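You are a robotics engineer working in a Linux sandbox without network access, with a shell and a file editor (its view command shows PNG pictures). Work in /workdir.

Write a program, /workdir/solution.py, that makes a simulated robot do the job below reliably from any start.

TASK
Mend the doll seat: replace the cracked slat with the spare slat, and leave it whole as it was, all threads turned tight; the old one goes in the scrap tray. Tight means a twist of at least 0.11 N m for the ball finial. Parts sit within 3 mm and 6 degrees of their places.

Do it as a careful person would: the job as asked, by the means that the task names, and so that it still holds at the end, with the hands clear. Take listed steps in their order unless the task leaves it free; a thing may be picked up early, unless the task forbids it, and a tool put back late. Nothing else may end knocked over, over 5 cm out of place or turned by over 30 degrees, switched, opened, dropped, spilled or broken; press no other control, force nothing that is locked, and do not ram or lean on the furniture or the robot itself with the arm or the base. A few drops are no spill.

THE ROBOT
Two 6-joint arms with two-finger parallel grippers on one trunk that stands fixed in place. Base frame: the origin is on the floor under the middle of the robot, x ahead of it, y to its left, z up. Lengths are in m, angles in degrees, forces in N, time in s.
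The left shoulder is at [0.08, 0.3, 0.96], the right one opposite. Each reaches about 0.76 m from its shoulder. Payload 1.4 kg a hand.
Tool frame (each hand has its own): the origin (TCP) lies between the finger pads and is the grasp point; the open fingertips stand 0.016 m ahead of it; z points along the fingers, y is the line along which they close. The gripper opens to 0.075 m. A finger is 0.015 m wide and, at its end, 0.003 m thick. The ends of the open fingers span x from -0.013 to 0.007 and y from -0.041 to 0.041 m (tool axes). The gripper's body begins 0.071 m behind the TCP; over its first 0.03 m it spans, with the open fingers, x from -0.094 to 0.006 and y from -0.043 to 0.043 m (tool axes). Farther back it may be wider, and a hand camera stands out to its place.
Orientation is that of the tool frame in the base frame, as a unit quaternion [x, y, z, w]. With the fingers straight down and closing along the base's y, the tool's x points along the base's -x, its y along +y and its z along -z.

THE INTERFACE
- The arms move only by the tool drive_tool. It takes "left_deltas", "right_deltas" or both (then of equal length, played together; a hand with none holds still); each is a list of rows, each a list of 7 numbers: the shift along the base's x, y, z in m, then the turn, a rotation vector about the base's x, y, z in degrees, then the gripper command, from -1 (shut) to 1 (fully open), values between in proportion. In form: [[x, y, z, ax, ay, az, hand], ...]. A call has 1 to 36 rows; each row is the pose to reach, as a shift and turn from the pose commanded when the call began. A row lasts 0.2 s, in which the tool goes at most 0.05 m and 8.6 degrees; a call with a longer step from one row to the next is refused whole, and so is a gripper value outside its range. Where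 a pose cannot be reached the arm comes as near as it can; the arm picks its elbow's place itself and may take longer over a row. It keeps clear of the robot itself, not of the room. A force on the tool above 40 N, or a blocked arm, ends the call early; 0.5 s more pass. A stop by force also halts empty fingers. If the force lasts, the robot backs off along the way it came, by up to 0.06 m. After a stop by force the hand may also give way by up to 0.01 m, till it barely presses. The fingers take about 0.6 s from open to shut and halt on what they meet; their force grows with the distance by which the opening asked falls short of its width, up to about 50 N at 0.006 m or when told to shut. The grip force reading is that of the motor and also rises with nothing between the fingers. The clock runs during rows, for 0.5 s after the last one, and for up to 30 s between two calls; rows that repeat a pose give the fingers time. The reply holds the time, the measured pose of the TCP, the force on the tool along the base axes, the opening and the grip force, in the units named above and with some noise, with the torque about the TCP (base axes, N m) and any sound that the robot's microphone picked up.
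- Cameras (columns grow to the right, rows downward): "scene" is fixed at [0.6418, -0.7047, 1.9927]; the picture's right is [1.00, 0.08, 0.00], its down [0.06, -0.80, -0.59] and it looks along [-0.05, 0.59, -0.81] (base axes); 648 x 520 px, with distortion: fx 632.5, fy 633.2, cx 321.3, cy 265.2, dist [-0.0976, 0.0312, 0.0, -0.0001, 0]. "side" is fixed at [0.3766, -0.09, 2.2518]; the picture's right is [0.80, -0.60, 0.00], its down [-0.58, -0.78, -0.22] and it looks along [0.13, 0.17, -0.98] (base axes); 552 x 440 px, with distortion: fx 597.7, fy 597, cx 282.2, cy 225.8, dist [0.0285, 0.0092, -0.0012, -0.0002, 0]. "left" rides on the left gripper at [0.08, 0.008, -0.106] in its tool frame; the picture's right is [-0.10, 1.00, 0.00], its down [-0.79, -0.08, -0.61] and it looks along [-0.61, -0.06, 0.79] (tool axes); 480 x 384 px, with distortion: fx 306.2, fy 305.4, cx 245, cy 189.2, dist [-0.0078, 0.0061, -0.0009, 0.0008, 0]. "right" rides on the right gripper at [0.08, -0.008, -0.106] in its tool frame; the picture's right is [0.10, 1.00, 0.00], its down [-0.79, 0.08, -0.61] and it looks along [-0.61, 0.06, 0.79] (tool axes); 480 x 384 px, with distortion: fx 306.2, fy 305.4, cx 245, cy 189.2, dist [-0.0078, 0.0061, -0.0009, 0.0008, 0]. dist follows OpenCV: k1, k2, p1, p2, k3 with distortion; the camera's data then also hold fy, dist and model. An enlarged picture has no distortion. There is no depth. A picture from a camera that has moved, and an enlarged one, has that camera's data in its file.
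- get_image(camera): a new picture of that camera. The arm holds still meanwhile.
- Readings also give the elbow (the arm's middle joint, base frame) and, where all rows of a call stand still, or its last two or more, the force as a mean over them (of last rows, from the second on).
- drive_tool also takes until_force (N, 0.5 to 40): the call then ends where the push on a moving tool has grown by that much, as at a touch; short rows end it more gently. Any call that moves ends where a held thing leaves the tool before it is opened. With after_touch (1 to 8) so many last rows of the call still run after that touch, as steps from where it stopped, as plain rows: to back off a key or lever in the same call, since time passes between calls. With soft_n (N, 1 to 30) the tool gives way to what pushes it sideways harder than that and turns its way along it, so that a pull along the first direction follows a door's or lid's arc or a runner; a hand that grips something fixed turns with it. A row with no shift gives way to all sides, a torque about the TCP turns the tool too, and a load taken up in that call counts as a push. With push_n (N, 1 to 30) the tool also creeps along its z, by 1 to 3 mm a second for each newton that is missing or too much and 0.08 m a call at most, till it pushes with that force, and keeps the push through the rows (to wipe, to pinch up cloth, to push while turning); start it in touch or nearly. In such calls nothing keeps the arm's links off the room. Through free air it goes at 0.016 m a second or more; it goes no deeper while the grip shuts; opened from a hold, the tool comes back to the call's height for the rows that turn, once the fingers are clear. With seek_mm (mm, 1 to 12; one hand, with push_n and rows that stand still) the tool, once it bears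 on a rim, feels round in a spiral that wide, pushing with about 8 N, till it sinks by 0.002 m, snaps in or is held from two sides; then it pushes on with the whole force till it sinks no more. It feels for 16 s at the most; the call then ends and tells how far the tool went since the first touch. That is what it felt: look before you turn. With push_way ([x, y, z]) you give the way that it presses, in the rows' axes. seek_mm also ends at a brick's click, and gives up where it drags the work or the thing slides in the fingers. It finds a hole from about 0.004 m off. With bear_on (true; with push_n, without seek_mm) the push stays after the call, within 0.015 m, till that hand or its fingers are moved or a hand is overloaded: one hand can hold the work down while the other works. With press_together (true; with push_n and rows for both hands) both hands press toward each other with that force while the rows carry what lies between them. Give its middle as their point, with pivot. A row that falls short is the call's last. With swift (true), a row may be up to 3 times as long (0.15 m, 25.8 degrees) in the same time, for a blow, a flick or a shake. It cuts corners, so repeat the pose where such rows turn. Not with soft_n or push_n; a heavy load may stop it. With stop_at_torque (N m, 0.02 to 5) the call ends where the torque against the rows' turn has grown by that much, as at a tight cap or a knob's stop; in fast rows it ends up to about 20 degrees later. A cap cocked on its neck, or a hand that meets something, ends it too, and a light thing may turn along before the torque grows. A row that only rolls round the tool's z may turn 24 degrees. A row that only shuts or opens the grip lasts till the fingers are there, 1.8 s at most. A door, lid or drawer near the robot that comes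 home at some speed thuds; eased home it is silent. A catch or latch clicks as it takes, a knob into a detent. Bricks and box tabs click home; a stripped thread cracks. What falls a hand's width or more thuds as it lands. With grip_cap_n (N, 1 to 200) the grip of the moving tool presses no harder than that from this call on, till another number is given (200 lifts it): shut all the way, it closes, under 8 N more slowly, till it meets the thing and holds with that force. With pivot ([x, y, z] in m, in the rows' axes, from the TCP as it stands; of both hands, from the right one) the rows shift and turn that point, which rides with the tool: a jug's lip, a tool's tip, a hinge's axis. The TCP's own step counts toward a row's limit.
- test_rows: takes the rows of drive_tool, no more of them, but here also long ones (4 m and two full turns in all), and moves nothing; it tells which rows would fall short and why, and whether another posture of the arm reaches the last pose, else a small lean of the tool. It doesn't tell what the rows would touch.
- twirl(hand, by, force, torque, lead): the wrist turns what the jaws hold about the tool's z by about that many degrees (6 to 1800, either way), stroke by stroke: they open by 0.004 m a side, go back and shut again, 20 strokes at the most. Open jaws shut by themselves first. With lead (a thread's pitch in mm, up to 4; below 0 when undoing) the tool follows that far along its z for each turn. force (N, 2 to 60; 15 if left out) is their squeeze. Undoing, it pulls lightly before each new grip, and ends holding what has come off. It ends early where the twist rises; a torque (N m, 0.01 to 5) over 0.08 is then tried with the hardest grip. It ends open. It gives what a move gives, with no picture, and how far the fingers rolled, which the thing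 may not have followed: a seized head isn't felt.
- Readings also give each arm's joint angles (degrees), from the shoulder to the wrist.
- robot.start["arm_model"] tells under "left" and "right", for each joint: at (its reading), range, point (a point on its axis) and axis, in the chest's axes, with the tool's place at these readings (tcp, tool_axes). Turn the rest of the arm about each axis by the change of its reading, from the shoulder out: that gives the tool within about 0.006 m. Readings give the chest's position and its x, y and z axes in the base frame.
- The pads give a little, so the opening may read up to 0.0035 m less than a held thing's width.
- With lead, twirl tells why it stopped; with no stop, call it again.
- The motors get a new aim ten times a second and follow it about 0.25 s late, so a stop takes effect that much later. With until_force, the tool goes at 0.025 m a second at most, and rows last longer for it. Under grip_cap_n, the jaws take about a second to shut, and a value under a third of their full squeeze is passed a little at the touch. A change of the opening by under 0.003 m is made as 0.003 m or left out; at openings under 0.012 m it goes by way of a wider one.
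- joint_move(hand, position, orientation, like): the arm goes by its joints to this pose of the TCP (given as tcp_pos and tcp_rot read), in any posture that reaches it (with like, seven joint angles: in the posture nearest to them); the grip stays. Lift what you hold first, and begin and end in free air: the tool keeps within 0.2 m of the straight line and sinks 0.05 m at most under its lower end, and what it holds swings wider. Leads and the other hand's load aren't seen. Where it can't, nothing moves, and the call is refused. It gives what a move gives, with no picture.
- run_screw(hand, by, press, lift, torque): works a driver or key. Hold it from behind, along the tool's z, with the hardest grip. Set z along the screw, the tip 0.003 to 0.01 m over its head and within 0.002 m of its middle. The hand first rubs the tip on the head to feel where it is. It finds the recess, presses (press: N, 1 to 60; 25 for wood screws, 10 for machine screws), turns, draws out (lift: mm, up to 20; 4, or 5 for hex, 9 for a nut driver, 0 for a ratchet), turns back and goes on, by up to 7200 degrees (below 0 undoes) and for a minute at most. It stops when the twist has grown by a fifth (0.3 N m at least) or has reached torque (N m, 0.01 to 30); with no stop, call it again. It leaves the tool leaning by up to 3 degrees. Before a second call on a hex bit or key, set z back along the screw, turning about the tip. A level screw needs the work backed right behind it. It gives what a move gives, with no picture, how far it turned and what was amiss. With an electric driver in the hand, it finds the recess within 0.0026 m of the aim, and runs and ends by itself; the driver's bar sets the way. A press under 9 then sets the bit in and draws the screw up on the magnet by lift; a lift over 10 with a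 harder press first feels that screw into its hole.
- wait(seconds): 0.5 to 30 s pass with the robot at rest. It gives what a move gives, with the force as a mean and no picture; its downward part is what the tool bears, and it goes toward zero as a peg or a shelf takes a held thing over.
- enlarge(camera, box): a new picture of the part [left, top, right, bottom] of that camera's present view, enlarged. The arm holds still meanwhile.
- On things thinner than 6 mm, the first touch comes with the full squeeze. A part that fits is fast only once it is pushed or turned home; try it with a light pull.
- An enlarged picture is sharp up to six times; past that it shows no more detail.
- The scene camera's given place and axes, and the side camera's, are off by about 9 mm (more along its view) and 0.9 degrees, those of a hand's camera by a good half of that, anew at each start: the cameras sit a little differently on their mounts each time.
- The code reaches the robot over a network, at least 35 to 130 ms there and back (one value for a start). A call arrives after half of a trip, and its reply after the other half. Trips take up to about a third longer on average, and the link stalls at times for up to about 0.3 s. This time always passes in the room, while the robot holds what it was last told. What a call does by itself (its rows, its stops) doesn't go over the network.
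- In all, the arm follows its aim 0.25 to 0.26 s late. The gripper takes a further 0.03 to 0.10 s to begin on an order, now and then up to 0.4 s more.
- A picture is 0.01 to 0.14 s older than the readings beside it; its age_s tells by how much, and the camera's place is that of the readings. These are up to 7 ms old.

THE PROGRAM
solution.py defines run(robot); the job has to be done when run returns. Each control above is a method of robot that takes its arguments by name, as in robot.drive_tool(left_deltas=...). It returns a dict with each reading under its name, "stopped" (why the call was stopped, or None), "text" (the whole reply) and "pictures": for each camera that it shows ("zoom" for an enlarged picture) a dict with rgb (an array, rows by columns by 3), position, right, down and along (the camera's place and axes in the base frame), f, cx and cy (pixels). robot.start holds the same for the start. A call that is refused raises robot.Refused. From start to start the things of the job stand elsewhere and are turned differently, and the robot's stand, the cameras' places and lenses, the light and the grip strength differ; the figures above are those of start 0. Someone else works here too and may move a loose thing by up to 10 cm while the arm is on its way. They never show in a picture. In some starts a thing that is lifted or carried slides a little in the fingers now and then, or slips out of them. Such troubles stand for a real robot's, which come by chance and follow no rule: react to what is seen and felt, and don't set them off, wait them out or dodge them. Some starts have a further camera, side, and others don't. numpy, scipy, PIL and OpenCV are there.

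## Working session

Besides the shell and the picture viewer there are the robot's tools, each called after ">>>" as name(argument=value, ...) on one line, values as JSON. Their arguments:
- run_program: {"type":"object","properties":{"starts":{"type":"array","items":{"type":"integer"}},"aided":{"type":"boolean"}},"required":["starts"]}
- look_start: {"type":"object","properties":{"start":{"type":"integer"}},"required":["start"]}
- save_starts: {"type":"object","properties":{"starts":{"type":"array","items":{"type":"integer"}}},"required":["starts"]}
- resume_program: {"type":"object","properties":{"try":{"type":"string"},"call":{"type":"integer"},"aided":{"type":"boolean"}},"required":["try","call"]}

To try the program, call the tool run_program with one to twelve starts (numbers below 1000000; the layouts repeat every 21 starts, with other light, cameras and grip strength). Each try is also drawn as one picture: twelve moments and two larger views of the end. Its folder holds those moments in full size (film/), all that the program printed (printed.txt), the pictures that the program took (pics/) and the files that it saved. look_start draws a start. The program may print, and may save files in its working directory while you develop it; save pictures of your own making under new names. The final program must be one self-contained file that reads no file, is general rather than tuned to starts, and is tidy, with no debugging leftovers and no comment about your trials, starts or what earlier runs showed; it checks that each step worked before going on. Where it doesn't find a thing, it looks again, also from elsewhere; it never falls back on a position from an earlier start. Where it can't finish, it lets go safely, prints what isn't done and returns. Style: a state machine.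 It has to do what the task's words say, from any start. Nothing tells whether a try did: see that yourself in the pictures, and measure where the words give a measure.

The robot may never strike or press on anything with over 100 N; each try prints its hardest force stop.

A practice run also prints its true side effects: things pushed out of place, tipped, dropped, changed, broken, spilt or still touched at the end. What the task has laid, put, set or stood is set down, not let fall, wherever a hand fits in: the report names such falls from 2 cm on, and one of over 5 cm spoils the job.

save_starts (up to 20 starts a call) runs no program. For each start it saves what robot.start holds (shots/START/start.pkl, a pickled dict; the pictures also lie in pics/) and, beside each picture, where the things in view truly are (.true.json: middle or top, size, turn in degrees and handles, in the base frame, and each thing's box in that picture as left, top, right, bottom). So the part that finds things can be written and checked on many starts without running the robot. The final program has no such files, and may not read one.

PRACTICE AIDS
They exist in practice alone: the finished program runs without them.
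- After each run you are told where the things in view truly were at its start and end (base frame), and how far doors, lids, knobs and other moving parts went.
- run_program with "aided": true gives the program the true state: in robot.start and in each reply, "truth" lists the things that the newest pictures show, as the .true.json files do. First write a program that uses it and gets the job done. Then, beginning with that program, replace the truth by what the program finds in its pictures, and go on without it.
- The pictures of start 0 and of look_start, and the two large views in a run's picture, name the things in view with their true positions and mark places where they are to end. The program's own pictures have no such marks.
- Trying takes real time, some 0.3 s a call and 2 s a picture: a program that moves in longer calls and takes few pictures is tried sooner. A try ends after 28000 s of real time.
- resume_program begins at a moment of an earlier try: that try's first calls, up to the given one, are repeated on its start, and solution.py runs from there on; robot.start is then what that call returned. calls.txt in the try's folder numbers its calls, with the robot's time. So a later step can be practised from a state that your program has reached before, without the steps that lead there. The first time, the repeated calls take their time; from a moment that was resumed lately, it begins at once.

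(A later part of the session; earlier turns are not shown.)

```bash
cd /workdir/dev; cat p7_job.py
```

```text
# ---------------------------------------------------------------- the job

# Where the hands look from: bearing and distance from the shoulder, height, heading of the camera.
LEFT_VIEWS = [(40, 0.34, 0.98, 0), (38, 0.33, 1.02, -95), (20, 0.28, 1.03, -55), (-20, 0.27, 1.03, 0),
              (-15, 0.30, 1.02, 95), (20, 0.36, 1.02, 110)]
MORE_LEFT_VIEWS = [(35, 0.42, 1.03, 60), (30, 0.50, 1.05, -70), (5, 0.42, 1.05, 10), (-20, 0.50, 1.05, 80),
                   (-35, 0.38, 1.03, -20), (-30, 0.33, 1.0, -130)]
RIGHT_VIEWS = [(30, 0.42, 1.0, 10), (20, 0.36, 1.0, 0), (35, 0.42, 1.0, 30), (15, 0.38, 1.0, 50)]
MORE_RIGHT_VIEWS = [(5, 0.42, 1.05, -10), (40, 0.48, 1.05, 70), (45, 0.48, 1.05, -20)]
LEFT_REST, RIGHT_REST = (40, 0.34, 1.0, 0), (0, 0.3, 1.0, 0)
MOST_FAILURES, MOST_VISITS = 5, 12


def pick(options, choice):
    """One of the first few options, another for each new attempt; None if there are none."""
    options = list(islice(options, choice + 1))
    return options[choice % len(options)] if options else None


class Job:
    """The state machine: what is known of the parts decides which state comes next."""

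    def __init__(self, robot):
        self.link = Link(robot)
        self.scene = Scene([Arm(self.link, side) for side in ("left", "right")])
        self.left, self.right = (Worker(arm, self.scene, rest) for arm, rest in zip(self.scene.arms, (LEFT_REST, RIGHT_REST)))
        self.cracked = self.seat_place = None
        self.upset = self.inspected = False
        self.failures, self.visits, self.attempt = Counter(), Counter(), 0

    def run(self):
        while (step := self.next_step()) and self.failures[step] < MOST_FAILURES and self.visits[step] < MOST_VISITS:
            if stop_here(self, step): return  # dev
            self.perform(step)
        if step:
            self.give_up()
        left_over = self.left_over()
        print("Not done: " + "; ".join(left_over) if left_over else "Done: the seat is mended.")

    def perform(self, step):
        """Go through one state; trouble in it leads to recover, and then to another attempt."""
        state, *arguments = step
        self.attempt = self.failures[step]
        self.scene.leeway = 6 * MM * self.attempt
        self.visits[step] += 1
        try:
            state(*arguments)
            del self.failures[step]
        except (Trouble, np.linalg.LinAlgError) as trouble:
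            print(f"{state.__name__}: {trouble}")
            log("TROUBLE", NOW[0], state.__name__, repr(trouble)[:150], [f.name for f in traceback.extract_tb(trouble.__traceback__)][1:])  # dev
            self.failures[step] += 1
            self.upset = True
            if isinstance(trouble, Missing) and trouble.thing.status != HELD:
                self.scene.lose(trouble.thing)

    def next_step(self):
        """The state that is due, with the part that it is about; None once all is done."""
        scene = self.scene
        if self.upset:
            return self.recover,
        if scene.lost:
            return self.search, scene.lost[0]
        if self.cracked is None:
            return self.find_crack,
        for worker in (self.left, self.right):
            if worker.load:
                return self.state_for_load(worker), worker.load
        if scene.work_place is None:
            return self.draw_near,
        if self.cracked.status != SCRAPPED:
            for part in [*self.in_the_way(), self.cracked]:
                if part.status == SEATED:
                    return self.remove, part
            return self.fetch, self.cracked
        if to_do := self.to_do():
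            part, seated = to_do[0], [other for other in self.order() if other.status == SEATED]
            if part.kind is FINIALS:
                return self.tighten if part in seated else self.fetch, part
            return (self.remove, seated[-1]) if seated and seated[-1] in to_do else (self.fetch, part)
        if self.displaced():
            return self.put_back,
        return None if self.inspected else (self.inspect,)

    def state_for_load(self, worker):
        """What is to be done with the part in this hand."""
        part = worker.load
        if worker is self.right:
            return self.scrap if part is self.cracked else self.hand_over
        if part.kind is not FINIALS and by_edges(part.grip):
            return self.hand_over if part.grip[2, 1] > 0 else self.park
        if part is self.cracked:
            return self.hand_over
        due = self.cracked.status == SCRAPPED and part is self.to_do()[0]
        return self.fit if due and worker.home_for(part) is not None else self.park

    def order(self):
        """The parts of the mended seat in the order in which they go in."""
        scene = self.scene
        return [*(scene.spare if slat is self.cracked else slat for slat in scene.slats), scene.rail, *scene.finials[::-1]]

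    def to_do(self):
        """The same, from the first that is not yet in its place."""
        return list(dropwhile(lambda part: part.at_home and part.tight, self.order()))

    def in_the_way(self):
        """The parts that must come off before the cracked slat, in that order."""
        scene = self.scene
        return [*scene.finials, scene.rail, *scene.slats[:scene.slats.index(self.cracked):-1]]

    def displaced(self):
        """Whether the seat stands well off the place where it was found."""
        miss = gap(self.scene.seat.world @ shift(*SEAT_MIDDLE), self.seat_place @ shift(*SEAT_MIDDLE))
        return np.linalg.norm(miss[:2]) > 0.028 or abs(miss[5]) > 16 * DEG

    def left_over(self):
        """What is not done, in words."""
        if self.cracked is None:
            return ["the cracked slat has not been found, so the seat is as it was"]
        parts = [part for part in self.scene.parts if part is not self.cracked]
        return (["the cracked slat is not in the scrap tray"] * (self.cracked.status != SCRAPPED)
                + [f"the {part.name} is not in its place" for part in parts if not part.at_home]
                + [f"the {part.name} is not tight" for part in parts if not part.tight]
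                + ["the seat is not back where it stood"] * bool(self.displaced()))

    # ---- states

    def search(self, _):
        """Look over the table with both hands for whatever has no known place; from more sides on a new attempt."""
        scene, first = self.scene, self.seat_place is None
        more = self.attempt > 0 or not first
        left = self.left.tour(LEFT_VIEWS + MORE_LEFT_VIEWS * more)
        self.left.rest()
        right = self.right.tour(RIGHT_VIEWS + MORE_RIGHT_VIEWS * (self.attempt > 0))
        self.right.rest()
        dumpshots(self, left + right)  # dev
        for shots in (left, right):
            if first and not shots[0].arm.calibrated:
                shots[0].arm.calibrate(shots)
        seat_lost = not scene.seat.known
        for thing, shots in ((scene.stand, left), (scene.seat, left), (scene.tray, right)):
            if not thing.known and not scene.find(thing, shots if first and not more else left + right):
                raise Missing(thing)
        if scene.stand.world[:2, 1] @ (scene.stand.world[:2, 3] - self.left.arm.chain.points[0][:2]) < 0:
            scene.stand.place(scene.stand.local @ turn(z=180), sigma=scene.stand.sigma)
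        if first:
            for blur in (20.0, 10.0):
                scene.adjust(left + right, blur)
            scene.finials.sort(key=lambda part: np.linalg.norm(part.world[:3, 3] - self.left.arm.chain.points[0]))
            self.seat_place = scene.seat.world
            scene.spare.last_seen, scene.spare.stray = scene.stand.world[:2, 3], 0.16
        elif seat_lost:
            scene.work_place = None
        for part in scene.lost:
            if not scene.find_part(part, left + right):
                raise Missing(part)

    def find_crack(self):
        """See which slat has a line across its face."""
        scene = self.scene
        view = self.left.face_seat(self.attempt).views[-1]
        scores = [blemish(view, slat) for slat in scene.slats]
        note("crack", np.array(scores))  # dev
        if max(scores) < (3 - 0.4 * self.attempt) * sorted(scores)[-2]:
            raise Trouble("no slat is plainly cracked")
        self.cracked = scene.slats[int(np.argmax(scores))]
        self.cracked.name, scene.spare.home = "cracked slat", self.cracked.home

    def draw_near(self):
        """Bring the seat within easy reach."""
        scene = self.scene
        place = self.left.work_place()
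        if scene.rail.at_home and not np.allclose(place, scene.seat.world):
            self.left.slide_seat(place)
        scene.work_place = scene.seat.world

    def remove(self, part):
        """Take a part off the seat."""
        if part.kind is FINIALS:
            self.left.unscrew(part)
        else:
            grip = pick(self.left.seat_grips(part, part.home), self.attempt)
            if grip is None:
                raise Trouble(f"the {part.name} is out of reach")
            self.left.take(part, grip)
        self.left.draw_out(part)

    def park(self, part):
        """Set the part in the left hand aside."""
        place = pick(self.left.free_places(part), 3 * self.attempt)
        if place is None:
            raise Trouble(f"there is no room for the {part.name}")
        note("place", mmdeg(gap(np.eye(4), inverse(self.scene.stand.world) @ place)))  # dev
        self.left.set_down(part, place)

    def fetch(self, part):
        """Pick a part up from the table, by a grip that serves for the next step if there is one."""
        if part.unsure:
            self.left.examine(part)
        left, right, frame = self.left, self.right, part.world
        good, makeshift = left.table_grips(part, frame)
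        options = [*product([left], good), *product([left], makeshift)]
        if part.kind is not FINIALS and not upright(frame):
            options = [*product([right], good + makeshift * (part is self.cracked)), *options]
        elif part is self.cracked:
            options = [*product([right], part.kind.grips), *options]
        option = pick((option for option in options if option[0].lifts(part, option[1], frame)), self.attempt)
        if option is None:
            raise Trouble(f"the {part.name} is out of reach")
        worker, grip = option
        note("fetch by", worker.arm.side, mmdeg(gap(fingers_down(), grip)))  # dev
        if worker is right:
            left.rest()
        worker.take(part, grip)
        worker.lift()

    def fit(self, part):
        """Put the part in the left hand into the seat."""
        home = self.left.home_for(part)
        if part.kind is FINIALS:
            self.left.perch(part, home)
            self.left.start_thread(part)
        else:
            self.left.enter(part, home)
            self.left.slide_home(part, home)

    def tighten(self, finial):
        self.left.screw(finial)

    def hand_over(self, part):
        """Pass a slat or the rail, held flat between the shoulders, to the other hand."""
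        giver, taker = (self.left, self.right) if self.left.load else (self.right, self.left)
        giver.focus = part
        giver.fly(self.meeting(part, giver, taker)[0] @ part.grip)
        giver.measure(part)
        taker.take_over(part, self.meeting(part, giver, taker)[1])
        giver.withdraw()
        taker.measure(part)
        taker.arm.forget(1.0)

    def meeting(self, part, giver, taker):
        """A pose of the part, over the table if that can be, and a grip on it for the hand that takes it."""
        grips = part.kind.under if taker is self.right else taker.table_grips(part, np.eye(4))[0] + part.kind.grips
        hand = hand_bodies(part.grip, part.width(part.grip) + 2 * MARGIN)
        grips = [grip for grip in grips if clearance(hand_bodies(grip, part.width(grip) + 2 * MARGIN), hand) > 6 * MM]
        between = (self.scene.seat.world[:2, 3] + self.scene.tray.world[:2, 3]) / 2
        spots = [share * between + (1 - share) * np.array([0.4, 0]) for share in (0.7, 0.35, 0)]
        rolls = (-90,) if not by_edges(part.grip) else (-125, -110) if giver is self.left else (-55, -70)
        frames = [shift(*spot, 1.1) @ turn(z=yaw) @ turn(x=roll) @ turn(z=sense)
                  for spot in spots for roll in rolls for yaw in (0, 15, -15) for sense in (0, 180)]

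        def ease(option):
            frame, grip = option
            return min(EASY, giver.arm.room(frame @ part.grip), taker.arm.room(frame @ grip),
                       taker.arm.room(frame @ grip @ shift(z=-0.08)))

        options = [(frame, grip) for grip in grips for frame in frames]
        best = next((option for option in options if ease(option) >= EASY), None) or max(options, key=ease, default=None)
        if best is None or ease(best) < 3:
            raise Trouble(f"the hands find no way to pass the {part.name}")
        return best

    def scrap(self, slat):
        """Set the cracked slat down in the tray."""
        self.right.lay_in_tray(slat)
        self.right.rest()

    def put_back(self):
        """Slide the seat back to where it was found."""
        self.left.slide_seat(self.seat_place)

    def inspect(self):
        """See that every part is down in its place, and take the hands clear."""
        for part in self.order():
            part.place(part.home, part.parent, spread(1, 1, 3, 1, 1, 1))
        fit = self.left.face_seat(self.attempt)
        note("inspect", [(part.name[:6], *fit.support(part), float(mmdeg(gap(part.home, part.local))[2])) for part in self.order()])  # dev
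        for part in self.order():
            found, expected = fit.support(part)
            if found < 0.4 * expected - 4 or part.local[2, 3] - part.home[2, 3] > 4.5 * MM:
                raise Missing(part, "in its place")
            self.scene.put_home(part)
        self.left.rest()
        self.inspected = True

    def recover(self):
        """After trouble: see what the hands still hold, and get them clear of the seat and of each other."""
        scene = self.scene
        for worker in (self.left, self.right):
            if worker.load:
                worker.arm.close(HARD)
                if worker.has_slipped():
                    scene.lose(worker.load)
            if not worker.load:
                worker.withdraw()
        part = self.left.load
        if part and scene.engaged(part):
            self.left.focus = scene.seat
            if self.attempt < 2:
                self.left.measure(part)
                self.left.draw_out(part)
            else:
                self.left.let_go(part, partial(scene.put_home, height=scene.on_seat(part)[2, 3]))
        self.upset = False

    def give_up(self):
        """Set down whatever the hands hold and take them clear."""
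        for worker, state in ((self.left, self.park), (self.right, self.scrap)):
            self.perform((self.recover,))
            for last_resort in (state, worker.lower_and_open):
                if worker.load:
                    self.perform((last_resort, worker.load))
        self.perform((self.recover,))


def run(robot):
    Job(robot).run()
```

```bash
cd /workdir/dev; cat p5_scene.py
```

```text
# ---------------------------------------------------------------- the things on the table

PITCH, THREAD = 1.0 * MM, 6.1 * MM
BALL, BALL_RADIUS = np.array([0, 0, 0.0191]), 0.0119
STAND_TOP, RIDGE_TOP, PLATE_TOP, POST_TOP, STUD_TOP = 0.009, 0.021, 0.064, 0.166, 0.189
SEAT_TOP = TABLE + 0.211
SEAT_MIDDLE = np.array([0, -0.059, 0])
UPSIDE_DOWN = shift(z=0.034) @ turn(x=180)

SEATED, PARKED, HELD, SCRAPPED = "seated", "parked", "held", "scrapped"
STANDING, LYING = spread(2, 2, 0.2, 0.5, 0.2, 2), spread(2, 2, 2, 2, 2, 2)
GRIPPED, SLIDING = spread(1, 0.5, 1, 1, 1.5, 1), spread(2, 0.5, 2, 1, 3, 1)


def top_grips(*choices):
    """Grips on a bar's faces from either end, each given by mm back from the middle, mm up from the foot, and pitch."""
    return [turn(z=sense) @ shift(-back * MM, 0, up * MM) @ fingers_down(0, pitch)
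            for back, up, pitch in choices for sense in (0, 180)]


def under_grips(*choices):
    """The like from below, for the hand that takes a bar over from the other."""
    return [turn(x=180) @ grip for grip in top_grips(*[(-ahead, -up, pitch) for ahead, up, pitch in choices])]


def edge_grips(middle, thickness):
    """Grips across the edges of a bar that lies on its face; those with its foot to their right come first."""
    tips = shift(0, thickness / 2 - 4.5 * MM, middle) @ turn(x=90)
    return [turn(z=sense) @ tips @ fingers_down(yaw, pitch) @ shift(z=-0.0165)
            for yaw in (0, 180) for pitch in (0, 15, 30) for sense in (0, 180)]


def ball_grip(yaw, pitch, depth=0.009):
    """A grip on a finial with the fingertips this far past the middle of its ball."""
    return shift(*BALL) @ fingers_down(yaw, pitch) @ shift(0.001, 0, depth - 0.016)


def about_ball(middle, rest):
    """The pose of a finial that is turned like this frame and has the middle of its ball at this point."""
    return pose(middle, rest[:3, :3]) @ shift(*-BALL)


def directions(step):
    """Frames whose z axes point all ways, about this many degrees apart."""
    return [turn(z=yaw) @ turn(y=lean) for lean in range(0, 181, step)
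            for yaw in np.linspace(0, 360, int(360 / step * np.sin(lean * DEG)) + 1, endpoint=False)]


@dataclass(eq=False)
class Kind:
    """What the parts of one sort have in common."""

    shape: list
    width: float            # between the pads, held by its faces
    girth: float            # the same, held by its edges
    lying: np.ndarray       # its pose on a surface when it has fallen over
    entry: float            # the height on the seat at which it engages
    reach: float            # from its middle to where it engages
    offsets: list = ()      # in mm, away from the camera and to its left: where to try in turn
    lead: np.ndarray = None     # how it is cocked on its way in
    grips: list = ()
    under: list = ()
    edges: list = ()


SLATS = Kind(back_slat(), width=0.008, girth=0.0208, lying=shift(z=0.004) @ turn(x=90) @ shift(z=-0.017),
             entry=POST_TOP, reach=0.062,
             offsets=[(0, 0), (0, 0), (0, 0.5), (0, -0.5), (0, 0), (0, 0.9), (0, -0.9)],
             lead=shift(-1 * MM, 0, 3 * MM) @ turn(y=2.6),
             grips=top_grips((22, 29, 15), (16, 31, 20), (22, 32.5, 15), (16, 33, 20), (12, 33, 30), (20, 32, 0)),
             under=under_grips((35, 10, 20), (45, 10, 0), (-35, 10, 20)), edges=edge_grips(0.019, 0.008))
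RAILS = Kind(top_rail(), width=0.022, girth=0.033, lying=shift(z=0.011) @ turn(x=90) @ shift(z=-0.0165),
             entry=STUD_TOP, reach=0.072,
             offsets=[(0, 0), (-1, 0), (1, 0), (0, 0.8), (0, -0.8), (0, 0), (-2, 0), (2, 0)], lead=np.eye(4),
             grips=top_grips((35, 19.5, 10), (35, 19.5, 20), (30, 19.5, 30)),
             under=under_grips((40, 0, 10), (50, 0, 0), (-40, 0, 20)), edges=edge_grips(0.0165, 0.022))
FINIALS = Kind(ball_finial(), width=0.0238, girth=0.0238, lying=shift(z=BALL_RADIUS) @ turn(y=77) @ shift(*-BALL),
               entry=STUD_TOP, reach=0.0)
END_GRIPS = top_grips((0, 32, 0), (-20, 32, 0), (-40, 32, 0), (-40, 33, -6), (-46, 32, -3), (-40, 33, -12),
                      (-45, 33, -24), (-45, 33, -36))
SEAT_GRIPS = top_grips((2, 20, 10), (2, 20, 20), (2, 20, 0))


def upright(frame):
    return tilt(frame) < 30


def by_edges(grip):
    return abs(grip[2, 1]) > 0.7


class Missing(Trouble):
    """A thing is not where it was."""

    def __init__(self, thing, where="to be seen"):
        super().__init__(f"the {thing.name} is not {where}")
        self.thing = thing


class Thing(Body):
    """Something that stands on the table."""

    def __init__(self, name, shape, local, sigma=None):
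        super().__init__(local, shape, sigma=sigma)
        self.name, self.status, self.known = name, PARKED, False
        self.last_seen, self.stray = np.zeros(2), np.inf

    def may_be_at(self, points):
        """Whether the thing, while it is lost, can have got to these points."""
        return np.linalg.norm(points[..., :2] - self.last_seen, axis=-1) < self.stray


class Part(Thing):
    """A piece that comes off the seat."""

    def __init__(self, name, kind, home):
        super().__init__(name, kind.shape, home)
        self.kind, self.home = kind, home
        self.undone, self.tight = 0.0, True
        self.unsure = False     # whether it takes a close look to tell how it lies

    @property
    def homes(self):
        """Its place in the seat, one and the other way round."""
        return self.home, self.home @ turn(z=180)

    @property
    def at_home(self):
        return self.status == SEATED and abs(self.local[2, 3] - self.home[2, 3]) < 3 * MM

    @property
    def landmark(self):
        """What has to show in a picture for the part's place to be sure."""
        return self.parent if self.status == SEATED else self

    @property
    def grip(self):
        """The tool's pose on the part while it is held."""
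        return inverse(self.local)

    def width(self, grip):
        return self.kind.girth if by_edges(grip) else self.kind.width

    def course(self, home):
        """The two ends of its way in or out, given the lower one."""
        return [home, raised(home, STUD_TOP - self.home[2, 3])]

    def hang(self, status, parent, sigma):
        """Leave the part where it is, but let it go with another body from now on."""
        self.status, self.known = status, True
        self.place(self.world if parent is None else inverse(parent.world) @ self.world, parent, sigma)


class Scene:
    """Where everything is, kept up to date from the hands' cameras."""

    def __init__(self, arms):
        self.arms = arms
        self.seat = Thing("seat", FRAME, on_table(0, 0), spread(3, 3, 0.1, 0.1, 0.1, 2))
        self.stand = Thing("slat stand", STAND, on_table(0, 0), spread(1, 1, 0.1, 0.1, 0.1, 0.5))
        self.tray = Thing("scrap tray", TRAY, on_table(0, 0), spread(3, 3, 0.1, 0.1, 0.1, 1.5))
        self.slats = [Part(f"{name} slat", SLATS, shift(z=PLATE_TOP + 0.034 * level))
                      for level, name in enumerate(("lowest", "middle", "top"))]
        self.rail = Part("top rail", RAILS, shift(z=POST_TOP))
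        self.finials = [Part(f"{name} finial", FINIALS, shift(x, 0, 0.180))
                        for name, x in (("right", -0.072), ("left", 0.072))]
        for part in (*self.slats, self.rail, *self.finials):
            self.put_home(part)
        self.spare = Part("spare slat", SLATS, self.slats[0].home)
        self.parts = [*self.slats, self.rail, *self.finials, self.spare]
        self.work_place = None
        self.leeway = 0.0       # how much of the generous room that is kept round the forearm may be given up

    @property
    def things(self):
        """Everything whose place is known, but for what has been scrapped."""
        return [thing for thing in (self.seat, self.stand, self.tray, *self.parts)
                if thing.known and getattr(thing.parent, "known", True) and thing.status != SCRAPPED]

    @property
    def lost(self):
        return [thing for thing in (self.stand, self.seat, self.tray, *self.parts) if not thing.known]

    def group(self, root):
        return [root] + [part for part in self.parts if part.parent is root]

    def held(self, arm):
        return [part for part in self.parts if part.parent is arm.body]

    def on_seat(self, part):
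        return inverse(self.seat.world) @ part.world

    def engaged(self, part):
        """Whether the part is in its grooves or on its studs."""
        frame = self.on_seat(part)
        inline = np.linalg.norm(frame[:2, 3] - part.home[:2, 3]) < 0.02 and upright(frame)
        return inline and -5 * MM < frame[2, 3] - part.home[2, 3] and frame[2, 3] < STUD_TOP + 3 * MM

    def put_home(self, part, height=None):
        """Note that the part is in the seat: in its place, or at this height over it."""
        part.status, part.known = SEATED, True
        local = part.home if height is None else raised(part.home, height - part.home[2, 3])
        rise = 2.0 if part.kind is FINIALS else 0.5
        part.place(local, self.seat, spread(0.3, 0.3, rise, 0.3, 0.3, 0.3))

    def on_stand(self, frame):
        x, y = carry(inverse(self.stand.world), frame[:3, 3])[:2]
        return abs(x) < 0.11 and abs(y) < 0.14

    def put_aside(self, part):
        """Note that the part stands or lies where it is."""
        frame, on_stand = part.world, self.on_stand(part.world)
        level = on_table(*frame[:2, 3], heading(frame)) @ shift(z=STAND_TOP * on_stand)
        stands = upright(frame) and abs(frame[2, 3] - level[2, 3]) < 0.012
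        if stands:
            part.place(level)
        part.hang(PARKED, self.stand if on_stand else None, STANDING if stands else LYING)
        part.unsure = part.kind is FINIALS and not stands

    def lose(self, thing):
        """Note that the thing has to be looked for: near its last place, and farther afield each time."""
        if not thing.known:
            thing.stray += 0.07
            return
        for arm in self.arms:
            arm.body.place(arm.tool)
        if thing in self.parts:
            thing.hang(PARKED, None, LYING)
        thing.known, thing.last_seen, thing.stray = False, thing.world[:2, 3], 0.2

    def clearance(self, tool, opening, load=(), ignore=()):
        """The gap that the hand at this pose, with its (part, grip) load, leaves to everything else."""
        pieces = hand_bodies(tool, opening)
        lowest = min(carry(piece.world, solid.points)[:, 2].min() for piece in pieces for solid in piece.shape)
        skipped = [part for part, _ in load] + list(ignore)
        pieces += [Body(inverse(grip), part.shape, pieces[0]) for part, grip in load]
        others = [thing for thing in self.things if thing not in skipped] + [Body(self.stand.world, OFF_TABLE)]
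        return min(0.04 if lowest > TABLE - 2 * MM else lowest - TABLE,
                   clearance(pieces, [Body(np.eye(4), TRUNK), *others]),
                   clearance([Body(tool, FOREARM)], others) + self.leeway)

    # ---- keeping track

    @staticmethod
    def best_fit(trials, bodies, target, enough=2.0, rate=None):
        """Run trials, each of which sets up and gives a fit, and keep the one that suits the target best."""
        before, best = [(body, body.local) for body in bodies], None
        for trial in trials:
            for body, local in before:
                body.local = local
            fit = trial()
            found, expected = fit.support(*target)
            score = rate(found, expected) if rate else fit.score(target) + 0.3 * fit.score()
            if best is None or score > best[0]:
                best = score, fit, found, expected, [body.local for body in bodies]
            if found >= enough * expected and best[1] is fit:
                break
        for body, local in zip(bodies, best[4]):
            body.local = local
        return best[1:4]

    def look(self, arm, target, details=(), blur=8.0, loose=None):
        """Fit the hand and the things to a new picture, and to enlargements round (body, point, zoom) details.

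        A loose part is one that may have swivelled between the pads."""
        shot, things, hand = arm.shoot(), self.things, arm.body
        for other in self.arms:
            other.body.sigma = None
        hand.place(arm.tool, sigma=arm.uncertainty())
        for thing in things:
            if thing.status == PARKED:
                thing.expected = thing.local
        views, bodies = [shot.view(hand)], things + [hand]
        for other in self.arms:
            views[0].screens += [] if other is arm else hand_bodies(other.tool, other.opening)
        before = [body.local for body in bodies]

        def trial(x, y, width):
            hand.local = hand.expected @ shift(x, y)
            return Fit(views, things, width)

        def swivel(gripped, angle):
            loose.place(shift(z=0.008) @ turn(y=angle) @ shift(z=-0.008) @ gripped, hand, SLIDING)
            return Fit(views, things, 5.0)

        starts = [(0, 0, blur), (0, 0, 4.0), (0, 0, 24.0)]
        starts += [(0.012 * x, 0.012 * y, 10.0) for x, y in ((0, 1), (0, -1), (1, 0), (-1, 0))]
        fit, found, expected = self.best_fit([partial(trial, *start) for start in starts], bodies,
                                             self.group(target), 0.75)
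        if expected >= 12 and found < 0.45 * expected:
            show(fit, self, arm)  # dev
            for body, local in zip(bodies, before):
                body.local = local
            raise Missing(target)
        if loose:
            self.best_fit([partial(swivel, loose.local, angle) for angle in (0, 6, -6, 12, -12, 20, -20)], bodies, [loose])
            loose.expected = loose.local
        if details:
            boxes = [views[0].box(carry(body.world, point), zoom) for body, point, zoom in details]
            fit = Fit(views + [arm.shoot(box).view(hand) for box in boxes], things, 5.0)
        arm.believe(hand.world, shot.angles)
        if target is self.seat:
            self.recentre(arm, shot.angles)
        show(fit, self, arm)  # dev
        return fit

    def orient(self, finial, fit):
        """If the held finial does not suit these pictures, find which way it points."""
        found, expected = fit.support(finial)
        if found >= 0.65 * expected:
            return
        hand, gripped = finial.parent, finial.local

        def trial(rest):
            finial.place(about_ball(carry(gripped, BALL), gripped @ rest), hand, spread(3, 3, 3, 10, 10, 1))
            return Fit(fit.views, [finial], 9.0)

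        hand.sigma = None
        _, best, out_of = self.best_fit([partial(trial, rest) for rest in directions(30)], [finial], [finial])
        note("orient", found, expected, best, out_of, mmdeg(gap(gripped, finial.local)))  # dev
        finial.place(finial.local if best / out_of > found / expected + 0.15 else gripped, hand, GRIPPED)

    def recentre(self, arm, angles):
        """The hand and the seat can drift together unseen: draw both a little toward where the joints have the hand."""
        hand = arm.body.world
        arm.forget(0.15)
        x, y, *_, yaw = gap(hand, arm.forward(angles)[0])
        move = shift(*hand[:2, 3] + (x, y)) @ turn(z=yaw / DEG) @ shift(*-hand[:2, 3])
        arm.body.local, self.seat.local = move @ hand, move @ self.seat.local
        arm.believe(arm.body.world, angles)

    def apart(self, part, fit):
        """The held part's pose on the seat by these pictures, allowing that the seat may have been lifted along."""
        seat, hand = self.seat, part.parent
        before = [(body, body.local, body.sigma) for body in (*self.group(seat), hand, part)]
        seat.place(seat.local, sigma=spread(6, 6, 6, 4, 4, 3))
        hand.sigma = None
        Fit(fit.views, self.group(seat) + [part], 10.0)
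        result = self.on_seat(part)
        for body, local, sigma in before:
            body.local, body.sigma = local, sigma
        return result

    # ---- searching

    def views(self, shots):
        """These pictures, each hung on a tool of its own that carries what the hand holds."""
        views = [shot.view(shot.tool()) for shot in shots]
        for shot, view in zip(shots, views):
            view.screens += [Body(part.local, part.shape, view.camera.parent) for part in self.held(shot.arm)]
        return views

    def resting(self):
        return [thing for thing in self.things if thing.status != HELD]

    def fits_in(self, part, frame):
        """Whether nothing else takes up the room that the part would need in this pose."""
        others = [other for other in self.resting() if other is not part] + [Body(self.seat.world, UNDER_SEAT)]
        lowest = min(carry(frame, solid.points)[:, 2].min() for solid in part.shape)
        return lowest > TABLE - 6 * MM and clearance([Body(frame, part.shape)], others) > -4 * MM

    def settle(self, root, views, options, sigma, least, share):
        """Try a thing at these (pose, view) options; gives the best fit, if enough of the thing's edges show in it."""
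        group, usual, small = self.group(root), root.sigma, root in self.parts
        shown = group + self.resting()
        bodies = shown + [view.camera.parent for view in views]
        before = [body.local for body in bodies]

        def trial(frame, view):
            root.place(frame, sigma=sigma)
            fit = Fit([view], shown, 8.0 if small else 16.0)
            if not small:
                return fit
            return Fit([other for other in views if other is view or other.shows(root.world[:3, 3])], shown, 9.0)

        def rate(found, expected):
            return found - 0.7 * expected if found >= least and self.fits_in(root, root.world) else -np.inf

        trials = [partial(trial, *option) for option in options]
        fit, found, expected = self.best_fit(trials, bodies, group, rate=rate if small else None)
        note("find", root.name, found, expected, len(fit.views), (root.world[:3, 3] * 1e3).round(), round(tilt(root.world)), round(heading(root.world)))  # dev
        root.known = found >= max(least, share * expected) and (not small or self.fits_in(root, root.world))
        if not root.known:
            for body, local in zip(bodies, before):
                body.local = local
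        root.place(root.local, sigma=usual)
        return fit if root.known else None

    def likely(self, root, views, rests, count):
        """The (pose, view) options that suit the colours best, for a thing that rests like one of these frames."""
        options, others, last = [], self.resting(), root.local
        for root.local in rests:
            options += [(*guess, view) for view in views
                        for guess in guesses(view, root, self.group(root), others, root.may_be_at, 3)]
        root.local = last
        taken = Body(self.seat.world, UNDER_SEAT if self.seat.known else ())
        options = [option for option in options if clearance([Body(option[1], root.shape)], [taken]) > -6 * MM]
        return [option[1:] for option in sorted(options, key=lambda option: -option[0])[:count]]

    def find(self, thing, shots):
        """Search these pictures for the seat, the stand or the tray; tells whether it is there."""
        views = self.views(shots)
        options = self.likely(thing, views, [on_table(0, 0)], 8)
        fit = self.settle(thing, views, options, spread(25, 25, 0.1, 0.1, 0.1, 12), 50, 0.6)
        if fit:
            shot = shots[views.index(fit.views[0])]
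            shot.arm.believe(fit.views[0].camera.parent.world, shot.angles)
        return thing.known

    def find_part(self, part, shots):
        """Search these pictures for a part that is back in the seat, or stands or lies somewhere."""
        views = self.views(shots)
        if self.find_in_seat(part, views):
            return True
        if part.kind is FINIALS:
            options = self.ball_options(part, views)
        else:
            floors = [on_table(0, 0) @ shift(z=height) for height in (0, STAND_TOP, RIDGE_TOP, PLATE_TOP)]
            options = self.likely(part, views, floors[:2], 4)
            options += self.likely(part, views, [floor @ part.kind.lying for floor in floors[:1] + floors[2:]], 8)
        if options and self.settle(part, views, options, spread(8, 8, 8, 8, 8, 8), 20, 0.65):
            self.put_aside(part)
            part.unsure = part.kind is FINIALS
        return part.known

    def find_in_seat(self, part, views):
        home = self.seat.world @ part.home
        taken = any(other.status == SEATED and other.home is part.home for other in self.parts)
        if taken or not part.may_be_at(home[:3, 3]):
            return False
        rises = [THREAD, THREAD / 3] if part.kind is FINIALS else [0, part.kind.entry - part.home[2, 3]]
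        nearest = min(views, key=lambda view: np.linalg.norm(view.project(home[:3, 3]) - view.middle))
        options = [(raised(home, rise), nearest) for rise in rises]
        if self.settle(part, views, options, spread(1, 1, 4, 1, 2, 1), 20, 0.7):
            self.put_home(part, max(part.home[2, 3], self.on_seat(part)[2, 3]))
            if part.kind is FINIALS:
                part.undone, part.tight = min(part.local[2, 3] - part.home[2, 3], THREAD), False
        return part.known

    def ball_options(self, finial, views):
        """(pose, view) options for a finial that stands or lies where these pictures show something round."""
        balls = [(*guess, view) for view in views for floor in (STAND_TOP / 2, PLATE_TOP) for guess
                 in ball_guesses(view, self.resting(), BALL_RADIUS, TABLE + floor + BALL_RADIUS, finial.may_be_at, 2)]
        distinct = []
        for score, ball, view in sorted(balls, key=lambda ball: -ball[0]):
            if score > 0 and all(np.linalg.norm(ball - other) > 0.025 for other, _ in distinct):
                distinct.append((ball, view))
        rests = [np.eye(4), turn(y=180)]
        rests += [turn(z=yaw) @ turn(y=lean) for lean, step in ((77, 45), (130, 90)) for yaw in range(0, 360, step)]
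        return [(about_ball(ball, rest), view) for ball, view in distinct[:3] for rest in rests]

    def adjust(self, shots, blur):
        """Make the arms' errors and the places of the large things agree with all these pictures."""
        roots, sightings = [thing for thing in (self.seat, self.stand, self.tray) if thing.known], []
        for shot in shots:
            tool, before = shot.tool(), [(thing, thing.local) for thing in self.things]
            fit = Fit([shot.view(tool)], self.things, blur)
            for root in roots:
                found, expected = fit.support(*self.group(root))
                if found >= max(40, 0.65 * expected):
                    sightings.append((shot, root, inverse(root.world) @ tool.world))
            for thing, local in before:
                thing.local = local
        arms, frames = list(dict.fromkeys(shot.arm for shot in shots)), [root.local for root in roots]

        def misfit(values):
            errors, moves = values[:9 * len(arms)].reshape(-1, 9), values[9 * len(arms):].reshape(-1, 3)
            for arm, error in zip(arms, errors):
                error = arm.likely_errors @ error
                arm.error, arm.offset = error[:6], error[6:]
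            for root, frame, (x, y, yaw) in zip(roots, frames, moves):
                root.local = frame @ shift(0.03 * x, 0.03 * y) @ turn(z=6 * yaw)
            return np.concatenate([values] + [gap(shot.arm.forward(shot.angles)[0], root.world @ tool)
                                              / spread(3, 3, 3, 0.6, 0.6, 0.6) for shot, root, tool in sightings])

        unknowns = np.zeros(9 * len(arms) + 3 * len(roots))
        result = least_squares(misfit, unknowns, loss="soft_l1", f_scale=2, max_nfev=12)
        misfit(result.x)
        covariance = np.linalg.inv(result.jac.T @ result.jac)
        for at, arm in zip(range(0, 99, 9), arms):
            arm.doubt = arm.likely_errors @ covariance[at:at + 9, at:at + 9] @ arm.likely_errors.T
            arm.usual = arm.error, arm.offset
        note("adjust", len(sightings), round(result.cost, 1))  # dev
```

```bash
cd /workdir/dev; sed -n 1,400p p6_work.py
```

```text
# ---------------------------------------------------------------- working with one hand

TIGHT, THREAD_RATE = 0.21, 0.013    # the twist aimed for, in N m, and its rise for each degree
HARD, GENTLE = 50, 20               # the usual grip, and the one for a thread that runs freely, in N
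PRESS = 20                          # the push that keeps the seat from turning along, in N
EASY = 10                           # degrees left to the joints' limits that count as ample
MARGIN = 0.018                      # how much wider than a part the fingers open
FANNED = 0, 30, -30, 60, -60, 90, -90   # the camera's headings, from straight away from the shoulder


def azimuth(arm, position):
    out = position - arm.chain.points[0]
    return np.arctan2(out[1], out[0]) / DEG


def foot_heading(frame):
    """The way in which the foot of a finial points that has fallen over."""
    return np.arctan2(-frame[1, 2], -frame[0, 2]) / DEG


def likely_stud(spots, depths, slant):
    """Where a stud most likely is, by how deep its tip came into the mouth of a finial that landed at these spots."""
    x, y = np.meshgrid(np.arange(-5, 6, 0.1), np.arange(-1, 1.05, 0.1))
    cost = (x / slant - 0.4) ** 2 / 0.7 ** 2 + y ** 2 / 0.25 ** 2
    for spot, depth in zip(spots / MM, depths / MM):
        off = np.hypot(x - spot[0], y - spot[1])
        cost += np.minimum((depth - np.clip(1.2 - 0.65 * off, 0, 1)) ** 2 / 0.35 ** 2, 4) + 3 * np.exp(-4 * off ** 2)
    return np.array([x.flat[cost.argmin()], y.flat[cost.argmin()]]) * MM


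class Stroke:
    """A turn of the hand about the upright through the ball between its fingers, as far as the arm can go."""

    def __init__(self, arm, ball, angle, pull):
        grasp = arm.tool
        centre = carry(grasp, carry(inverse(grasp), ball) * [1, 0, 1])
        self.arm, self.sense, self.done = arm, np.sign(angle), 0.0
        self.angles, self.path = [0.0], [arm.joints()]
        for part in np.linspace(0, 1, int(abs(angle) / 2.5) + 2)[1:]:
            axis = shift(*centre + part * (pull + [0, 0, PITCH * angle / 360])) @ turn(z=part * angle)
            angles = arm.angles_for(axis @ shift(*-centre) @ grasp, self.path[-1])
            if arm.chain.room(angles) < 0.5:
                break
            self.angles.append(part * abs(angle))
            self.path.append(angles)
        if self.angles[-1] < abs(angle) / 4:
            raise Trouble(f"the {arm.side} arm has no room to turn")

    @property
    def finished(self):
        return abs(self.done) >= self.angles[-1]

    def advance(self, angle, press, ease=False):
        """Turn on by so many degrees at the most while pressing down; gives the twist felt."""
        begin = abs(self.done)
        end = min(begin + abs(angle), self.angles[-1])
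        marks = np.linspace(begin, end, int((end - begin) / 7.4) + 2)
        path = np.transpose([np.interp(marks, self.angles, joint) for joint in np.transpose(self.path)])
        self.arm.bear(path, press, ease)
        self.done = self.sense * end
        return self.arm.reading("moment")[2]


class Worker:
    """What one hand can do with the parts, checked by its camera."""

    def __init__(self, arm, scene, rest):
        self.arm, self.scene, self.rest_view = arm, scene, rest
        self.focus = None

    @property
    def load(self):
        """The part in this hand, if any."""
        return next(iter(self.scene.held(self.arm)), None)

    def has_slipped(self):
        return self.load is not None and self.arm.opening < 0.35 * self.load.width(self.load.grip)

    def look(self, *details, blur=8.0, loose=None):
        if self.has_slipped():
            raise Trouble(f"the {self.load.name} has slipped out of the fingers")
        return self.scene.look(self.arm, self.focus, details, blur, loose)

    def tool_for(self, body, goal):
        """The tool pose that takes this body, which goes with the hand, to the goal."""
        return goal @ inverse(body.world) @ self.arm.body.world

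    # ---- getting about

    def leaned(self, tool, floor=0.0):
        """This pose, leaned outward till the arm reaches it and lifted till the fingers and their load clear a floor."""
        arm, load = self.arm, self.load
        out = turn(z=azimuth(arm, tool[:3, 3]))
        inward = np.sign(wrap(heading(out) - heading(tool) - 180))
        hanging = [np.array([[0, 0, 0.02], [-0.095, 0, -0.055], [0.106, 0, -0.097]])]
        hanging = np.concatenate(hanging + [carry(load.local, solid.points) for solid in (load.shape if load else ())])
        for yaw, lean in product((0, 10, 25), range(0, 60, 3)):
            frame = out @ turn(y=-lean) @ inverse(out) @ turn(z=inward * yaw) @ pose(matrix=tool[:3, :3])
            frame[:3, 3] = *tool[:2, 3], max(tool[2, 3], floor - carry(frame, hanging)[:, 2].min())
            if arm.room(frame) > 3:
                return frame
        raise Trouble(f"the {arm.side} arm cannot reach {tool[:3, 3].round(3)}")

    def aloft(self, tool):
        """A pose over this one, clear of the trunk, from which the hand and its load pass over the seat."""
        out = (tool[:3, 3] - self.arm.chain.points[0]) * [1, 1, 0]
        return self.leaned(shift(*out * max(0.0, 0.23 / np.linalg.norm(out) - 1)) @ tool, SEAT_TOP + 0.025)

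    def fly(self, goal):
        """Go up, and across by the joints to a pose over the goal."""
        arm = self.arm
        path = arm.plan([self.aloft(arm.tool)], 0.12)
        over = arm.angles_for(self.aloft(goal))
        count = int(np.abs(over - path[-1]).max() / (6 * DEG)) + 1
        arm.go(path + list(np.linspace(path[-1], over, count + 1)[1:]))
        arm.anchor()

    def travel(self, goal, focus):
        """Come down to a pose that follows what the camera sees of the focus."""
        self.focus = focus
        self.fly(goal())
        self.look(blur=16.0)
        self.arm.move(self.leaned(goal()), speed=0.12)
        self.look(blur=12.0)

    def take_up(self, bearing, distance, height, yaw):
        """Go to a pose given round the shoulder."""
        self.fly(shift(*self.arm.chain.points[0][:2], height) @ turn(z=bearing) @ shift(distance) @ fingers_down(yaw))

    def rest(self):
        self.take_up(*self.rest_view)

    def tour(self, views):
        """A picture from each of these poses."""
        shots = []
        for view in views:
            self.take_up(*view)
            shots.append(self.arm.shoot())
        return shots

    def align(self, body, goal, tolerance, reach=0.0, details=(), rise=1.5 * MM):
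        """Bring the hand, or the part in it, to a pose that follows what the camera sees."""
        arm = self.arm
        for _ in range(14):
            miss = gap(body.world, goal())
            off, lean = np.linalg.norm(miss[:2]) + reach * abs(miss[5]), np.linalg.norm(miss[3:5]) / DEG
            note("align", mmdeg(miss))  # dev
            if off < tolerance and abs(miss[2]) < rise and lean < 2.0:
                return
            if off > 5 * MM or abs(miss[2]) > max(rise, 4 * MM) or lean > 2.0:
                arm.move(self.tool_for(body, goal()), speed=0.04)
            elif tilt(arm.tool) < 130:
                arm.nudge(arm.plan([self.tool_for(body, goal())], 1.0)[-1] - arm.joints())
            else:
                arm.nudge(self.wrist_step(body, miss * [1, 1, 1, 0, 0, reach > 0], abs(miss[2]) > 0.7 * rise))
            self.look(*details, blur=5.0)
        if np.linalg.norm(gap(body.world, goal())[:3]) > tolerance + rise + 3 * MM:
            raise Trouble(f"the {arm.side} hand does not get where it should")

    def swing(self, body, drop):
        """The shift to the side that sinking by this much will take back."""
        way = self.arm.jacobian(body.world[:3, 3])[:3, 1]
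        return shift(*way[:2] / way[2] * drop)

    def wrist_step(self, body, miss, with_shoulder=False):
        """The change of the wrist's joints that makes good a small miss in place and heading; the shoulder mends height."""
        rows, joints = ([0, 1, 2, 5], [1, 3, 4, 5]) if with_shoulder else ([0, 1, 5], [3, 4, 5])
        change = np.zeros(6)
        change[joints] = np.linalg.solve(self.arm.jacobian(body.world[:3, 3])[np.ix_(rows, joints)], miss[rows])
        return change / max(1.0, np.abs(change).max() / (5 * DEG))

    # ---- choosing grips and places

    def reach(self, grip, frames):
        """Degrees left to the joints' limits where the hand holds something in these poses by this grip."""
        return min(self.arm.room(raised(frame @ grip, rise)) for frame in frames for rise in (0, 0.012))

    def suits(self, part, grip, frames):
        """Whether the hand reaches the part in these poses by this grip without touching anything else."""
        return self.reach(grip, frames) > 3 and all(
            self.scene.clearance(frame @ grip, part.width(grip) + MARGIN, ignore=[part]) > 2 * MM for frame in frames)

    def lifts(self, part, grip, frame):
        """Whether this grip takes the part off the table at this pose."""
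        if not self.suits(part, grip, [frame, raised(frame, 0.03)]):
            return False
        try:
            return self.arm.permits([self.leaned(raised(frame @ grip, rise)) for rise in (0.2, 0.1, 0.05, 0)])
        except Trouble:
            return False

    def seat_grips(self, part, home):
        """The grips that take the part between this place in the seat and the seat's top, the easy ones first."""
        frames = part.course(self.scene.seat.world @ home)
        grips = [grip for grip in part.kind.grips if self.suits(part, grip, frames)]
        return sorted(grips, key=lambda grip: -min(EASY, self.reach(grip, frames)))

    def table_grips(self, part, frame):
        """Grips for the part in this pose on the table: those that serve for what comes next, and makeshifts."""
        if part.kind is not FINIALS:
            if upright(frame):
                return [grip for home in part.homes for grip in self.seat_grips(part, home)], END_GRIPS
            return part.kind.edges[:6], part.kind.edges[6:]
        out = azimuth(self.arm, frame[:3, 3])
        if upright(frame):
            return [[ball_grip(out - heading(frame) + yaw, pitch) for pitch in pitches for yaw in FANNED]
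                    for pitches in ([self.sweep(part)[0]], [0, 20, 34, 44])]
        foot = out if tilt(frame) > 150 else foot_heading(frame)
        level = inverse(frame) @ about_ball(carry(frame, BALL), np.eye(4))
        return [[level @ ball_grip(foot + yaw, pitch, 0.005) for pitch in pitches for yaw in yaws] for yaws, pitches
                in (((0, 20, -20, 40, -40), (44, 36, 20, 0)), ((180, 160, -160, 140, -140), (0, 20, 36, 44)))]

    def home_for(self, part):
        """The place in the seat, one or the other way round, to which the hand can take the part that it holds."""
        seat, homes = self.scene.seat.world, part.homes
        if part.kind is FINIALS:
            pitch, _, yaw = self.sweep(part)
            if abs(np.arcsin(-part.grip[2, 0]) / DEG - pitch) > 15:
                return None
            homes = [part.home @ turn(z=yaw - back + 180 - heading(seat) - heading(part.grip)) for back in (0, 10, 25)]
        return next((home for home in homes if self.suits(part, part.grip, part.course(seat @ home))), None)

    def places(self, part):
        """Poses in which the part in the hand could be set aside, the better ones first."""
        stand = self.scene.stand.world
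        if part.kind is FINIALS:
            return self.finial_places(part.grip)
        lanes = [(x, y, 0) for y in (0.245, 0.2, 0.16) for x in (0.04, 0, 0.08)]
        if by_edges(part.grip):
            lanes += [(x, y, 0) for y in (0.3, 0.22, 0.1) for x in (0.04, 0.2)]
            return [stand @ shift(*lane) @ turn(z=yaw) @ part.kind.lying @ turn(z=sense)
                    for lane in lanes for yaw in (0, 180, 30, 210) for sense in (0, 180)]
        lanes += [(x, y, STAND_TOP) for y in (0.127, -0.127) for x in (0, -0.02, 0.02)] + [(0.04, 0.29, 0)]
        return [stand @ shift(*lane) @ turn(z=sense) for lane in lanes for sense in (0, 180)]

    def finial_places(self, grip):
        """Where a finial stands up if this grip allows it; then where it lies flattest with its foot to the far side."""
        rims = [(x, y, STAND_TOP) for x in (0.093, -0.093) for y in (0.09, 0.025, -0.09)]
        spots = [(x, y, 0) for y in (0.19, 0.23, 0.27, 0.31) for x in (0.11, 0.04, -0.03, 0.18)]
        rims, spots = ([shift(*spot) @ turn(z=azimuth(self.arm, spot)) for spot in carry(self.scene.stand.world, group)]
                       for group in (rims, spots))
        standing = [spot @ turn(z=yaw + 180 - heading(grip)) for yaw in FANNED for spot in rims + spots]
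        rests = [fingers_down(yaw, pitch) @ inverse(grip) for pitch in (-20, -10, 0, 10, 20, 30, 42) for yaw in FANNED]
        rests = sorted((rest for rest in rests if tilt(rest) > 72),
                       key=lambda rest: max(tilt(rest), 85) + abs(foot_heading(rest)) / 3)
        lying = [spot @ about_ball([0, 0, BALL_RADIUS], rest) for rest in rests[:12] for spot in spots[:12]]
        return standing * bool(tilt(grip) > 130) + lying

    def free_places(self, part):
        """The places, roomy ones first, where the hand sets down its part and takes it again by a grip that serves."""
        scene = self.scene
        others = [thing for thing in scene.things if thing.status == PARKED and thing is not scene.stand]

        def cramped(place):
            hand = hand_bodies(place @ part.grip, part.width(part.grip) + MARGIN) + [Body(place @ part.grip, FOREARM)]
            return -int(clearance(hand + [Body(place, part.shape)], [scene.seat], 0.03) / 0.0149)

        for place in sorted(self.places(part), key=cramped):
            apart = min(clearance([Body(place, part.shape)], [other]) - 0.015 * (other in scene.finials) for other in others)
            if (apart > 0.012 and self.lifts(part, part.grip, place)
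                    and any(self.lifts(part, grip, place) for grip in self.table_grips(part, place)[0])):
                yield place

    def work_place(self):
        """Where the seat should stand for the work: where it is, unless the arm hardly gets over it there."""
        scene, seat = self.scene, self.scene.seat.world
        middle = shift(*carry(seat, SEAT_MIDDLE))
        inward = turn(z=azimuth(self.arm, seat[:3, 3]))[:3, 0]

        def ease(place):
            if clearance([Body(place, FRAME)], [scene.stand, scene.tray]) < 0.015 and place is not seat:
                return -90.0
            return min(EASY, *(max(self.reach(grip, part.course(place @ part.home)) for grip in part.kind.grips[:4])
                               for part in (scene.rail, scene.slats[0])))

        steps = [(0.02, 0), (0.02, 10), (0.03, 18), (0.06, 18), (0.1, 18)]
        return max([seat] + [shift(*-way * inward) @ middle @ turn(z=yaw) @ inverse(middle) @ seat
                             for way, angle in steps for yaw in (angle, -angle)], key=ease)

    # ---- taking and setting down

    def examine(self, finial):
        """Look at a finial from close by and from several sides to see where it has come to rest, and how."""
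        arm, scene, shots = self.arm, self.scene, []
        frame = about_ball(carry(finial.world, BALL), turn(z=azimuth(arm, finial.world[:3, 3])))
        arm.set_opening(FULL_OPENING)
        for yaw in (-45, 45, 0):
            hovers = (ball_grip(yaw, pitch, -distance) for distance in (0.04, 0.09, 0.2) for pitch in (0, 15, 30, 44))
            hover = next((hover for hover in hovers if self.lifts(finial, hover, frame)), None)
            if hover is not None:
                self.fly(frame @ hover)
                arm.move(frame @ hover, speed=0.12)
                shots.append(arm.shoot())
        if not shots:
            raise Trouble(f"the {finial.name} is out of reach")
        scene.lose(finial)
        dumpviews(arm, shots)  # dev
        if not scene.find_part(finial, shots):
            raise Missing(finial)
        tr(arm.link, "finial")  # dev
        finial.unsure = False

    def close_on(self, part, grip):
        """Grip the part where it is."""
        arm, attitude = self.arm, part.world
        rolls = part.kind is FINIALS and not upright(attitude)

        def goal():
            return (about_ball(carry(part.world, BALL), attitude) if rolls else part.world) @ grip

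        arm.set_opening(part.width(grip) + MARGIN)
        self.travel(lambda: raised(goal(), 0.03), part.landmark)
        self.align(arm.body, lambda: self.leaned(raised(goal(), 0.025)), 3 * MM, rise=8 * MM)
        arm.move(goal(), speed=0.05)
        self.look()
        if rolls:
            self.align(arm.body, goal, 2.0 * MM, rise=2.5 * MM)
        else:
            self.align(arm.body, goal, 1.0 * MM, 0.03)
        if by_edges(grip) and not rolls:
            arm.touch_down()
        self.clasp(part, grip)
        self.look()

    def clasp(self, part, grip, force=HARD):
        if abs(self.arm.close(force) - part.width(grip) + 1.5 * MM) > 3.5 * MM:
            raise Missing(part, "between the fingers")

    def take(self, part, grip):
        self.close_on(part, grip)
        self.hold(part)

    def hold(self, part):
        part.hang(HELD, self.arm.body, GRIPPED)

    def measure(self, part):
        """Look closely at how the part lies in the fingers; gives the fit."""
        self.hold(part)
        fit = self.look(*self.details(part), loose=None if part.kind is FINIALS else part)
        self.hold(part)
        return fit

    @staticmethod
    def details(part):
        if part.kind is FINIALS:
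            return [(part, (0, 0, 0.004), 4)]
        return [(part, (end * part.kind.reach, 0, 0.008), 3) for end in (-1, 1)]

    def glide(self, part, home, height, rocking):
        """Move an engaged part straight up or down to this height on the seat; rocking works it past a pinch."""
        now = self.scene.on_seat(part)[2, 3]
        heights = np.linspace(now, height, int(abs(height - now) / 0.003) * rocking + 2)[1:]
        leans = [turn(*carry(turn(z=90 * count), [1.8, 0, 0])) for count in range(len(heights) - 1)] + [np.eye(4)]
        goals = [self.scene.seat.world @ raised(home, height - home[2, 3]) @ lean for height, lean in zip(heights, leans)]
        self.arm.move(*[self.tool_for(part, goal) for goal in goals], speed=0.007 if rocking else 0.03)

    def draw_out(self, part):
        """Lift the part in the hand straight off the seat; if the seat comes along, go back and rock the part."""
        scene, arm, jams = self.scene, self.arm, 0
        home = max(part.homes, key=lambda frame: frame[:3, 0] @ scene.on_seat(part)[:3, 0])
        if part.kind is FINIALS:
            home = part.home @ turn(z=heading(scene.on_seat(part)))
        while (height := scene.on_seat(part)[2, 3]) < STUD_TOP + 3 * MM:
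            step = min(0.025 if jams else 0.035, STUD_TOP + 10 * MM - height)
            before = arm.tool, arm.error, arm.offset, scene.seat.local
            self.glide(part, home, height + step, jams > 0)
            try:
                rise = scene.apart(part, self.look(blur=12.0))[2, 3] - height
            except Missing:
                rise = 0.0
            note("out", round(rise * 1e3, 1), mmdeg(gap(home, scene.on_seat(part)))); tr(arm.link, part.name[-4:], "frame")  # dev
            if rise < 0.75 * step - 4 * MM:
                tool, arm.error, arm.offset, scene.seat.local = before
                arm.move(tool, speed=0.03)
                self.look(blur=12.0)
                self.measure(part)
                jams += 1
                if jams > 3:
                    raise Trouble(f"the {part.name} does not come out")

    def lift(self):
        """Lift the part in the hand off the table."""
        self.arm.move(raised(self.arm.tool, 0.03), speed=0.04)
        fit = self.measure(self.load)
        if self.load.kind is FINIALS:
            self.scene.orient(self.load, fit)

    def set_down(self, part, place):
        """Put the part in the hand at this place and let go of it."""
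        arm, stand = self.arm, self.scene.stand
        local = inverse(stand.world) @ place
        drop, tolerance = (0.007, 2.5 * MM) if self.scene.on_stand(place) else (0.018, 7 * MM)

        def poised():
            return self.swing(part, min(part.world[2, 3] - place[2, 3], drop + 2 * MM)) @ stand.world @ raised(local, drop)

        self.travel(lambda: self.tool_for(part, stand.world @ raised(local, 0.03)), stand)
        self.measure(part)
```

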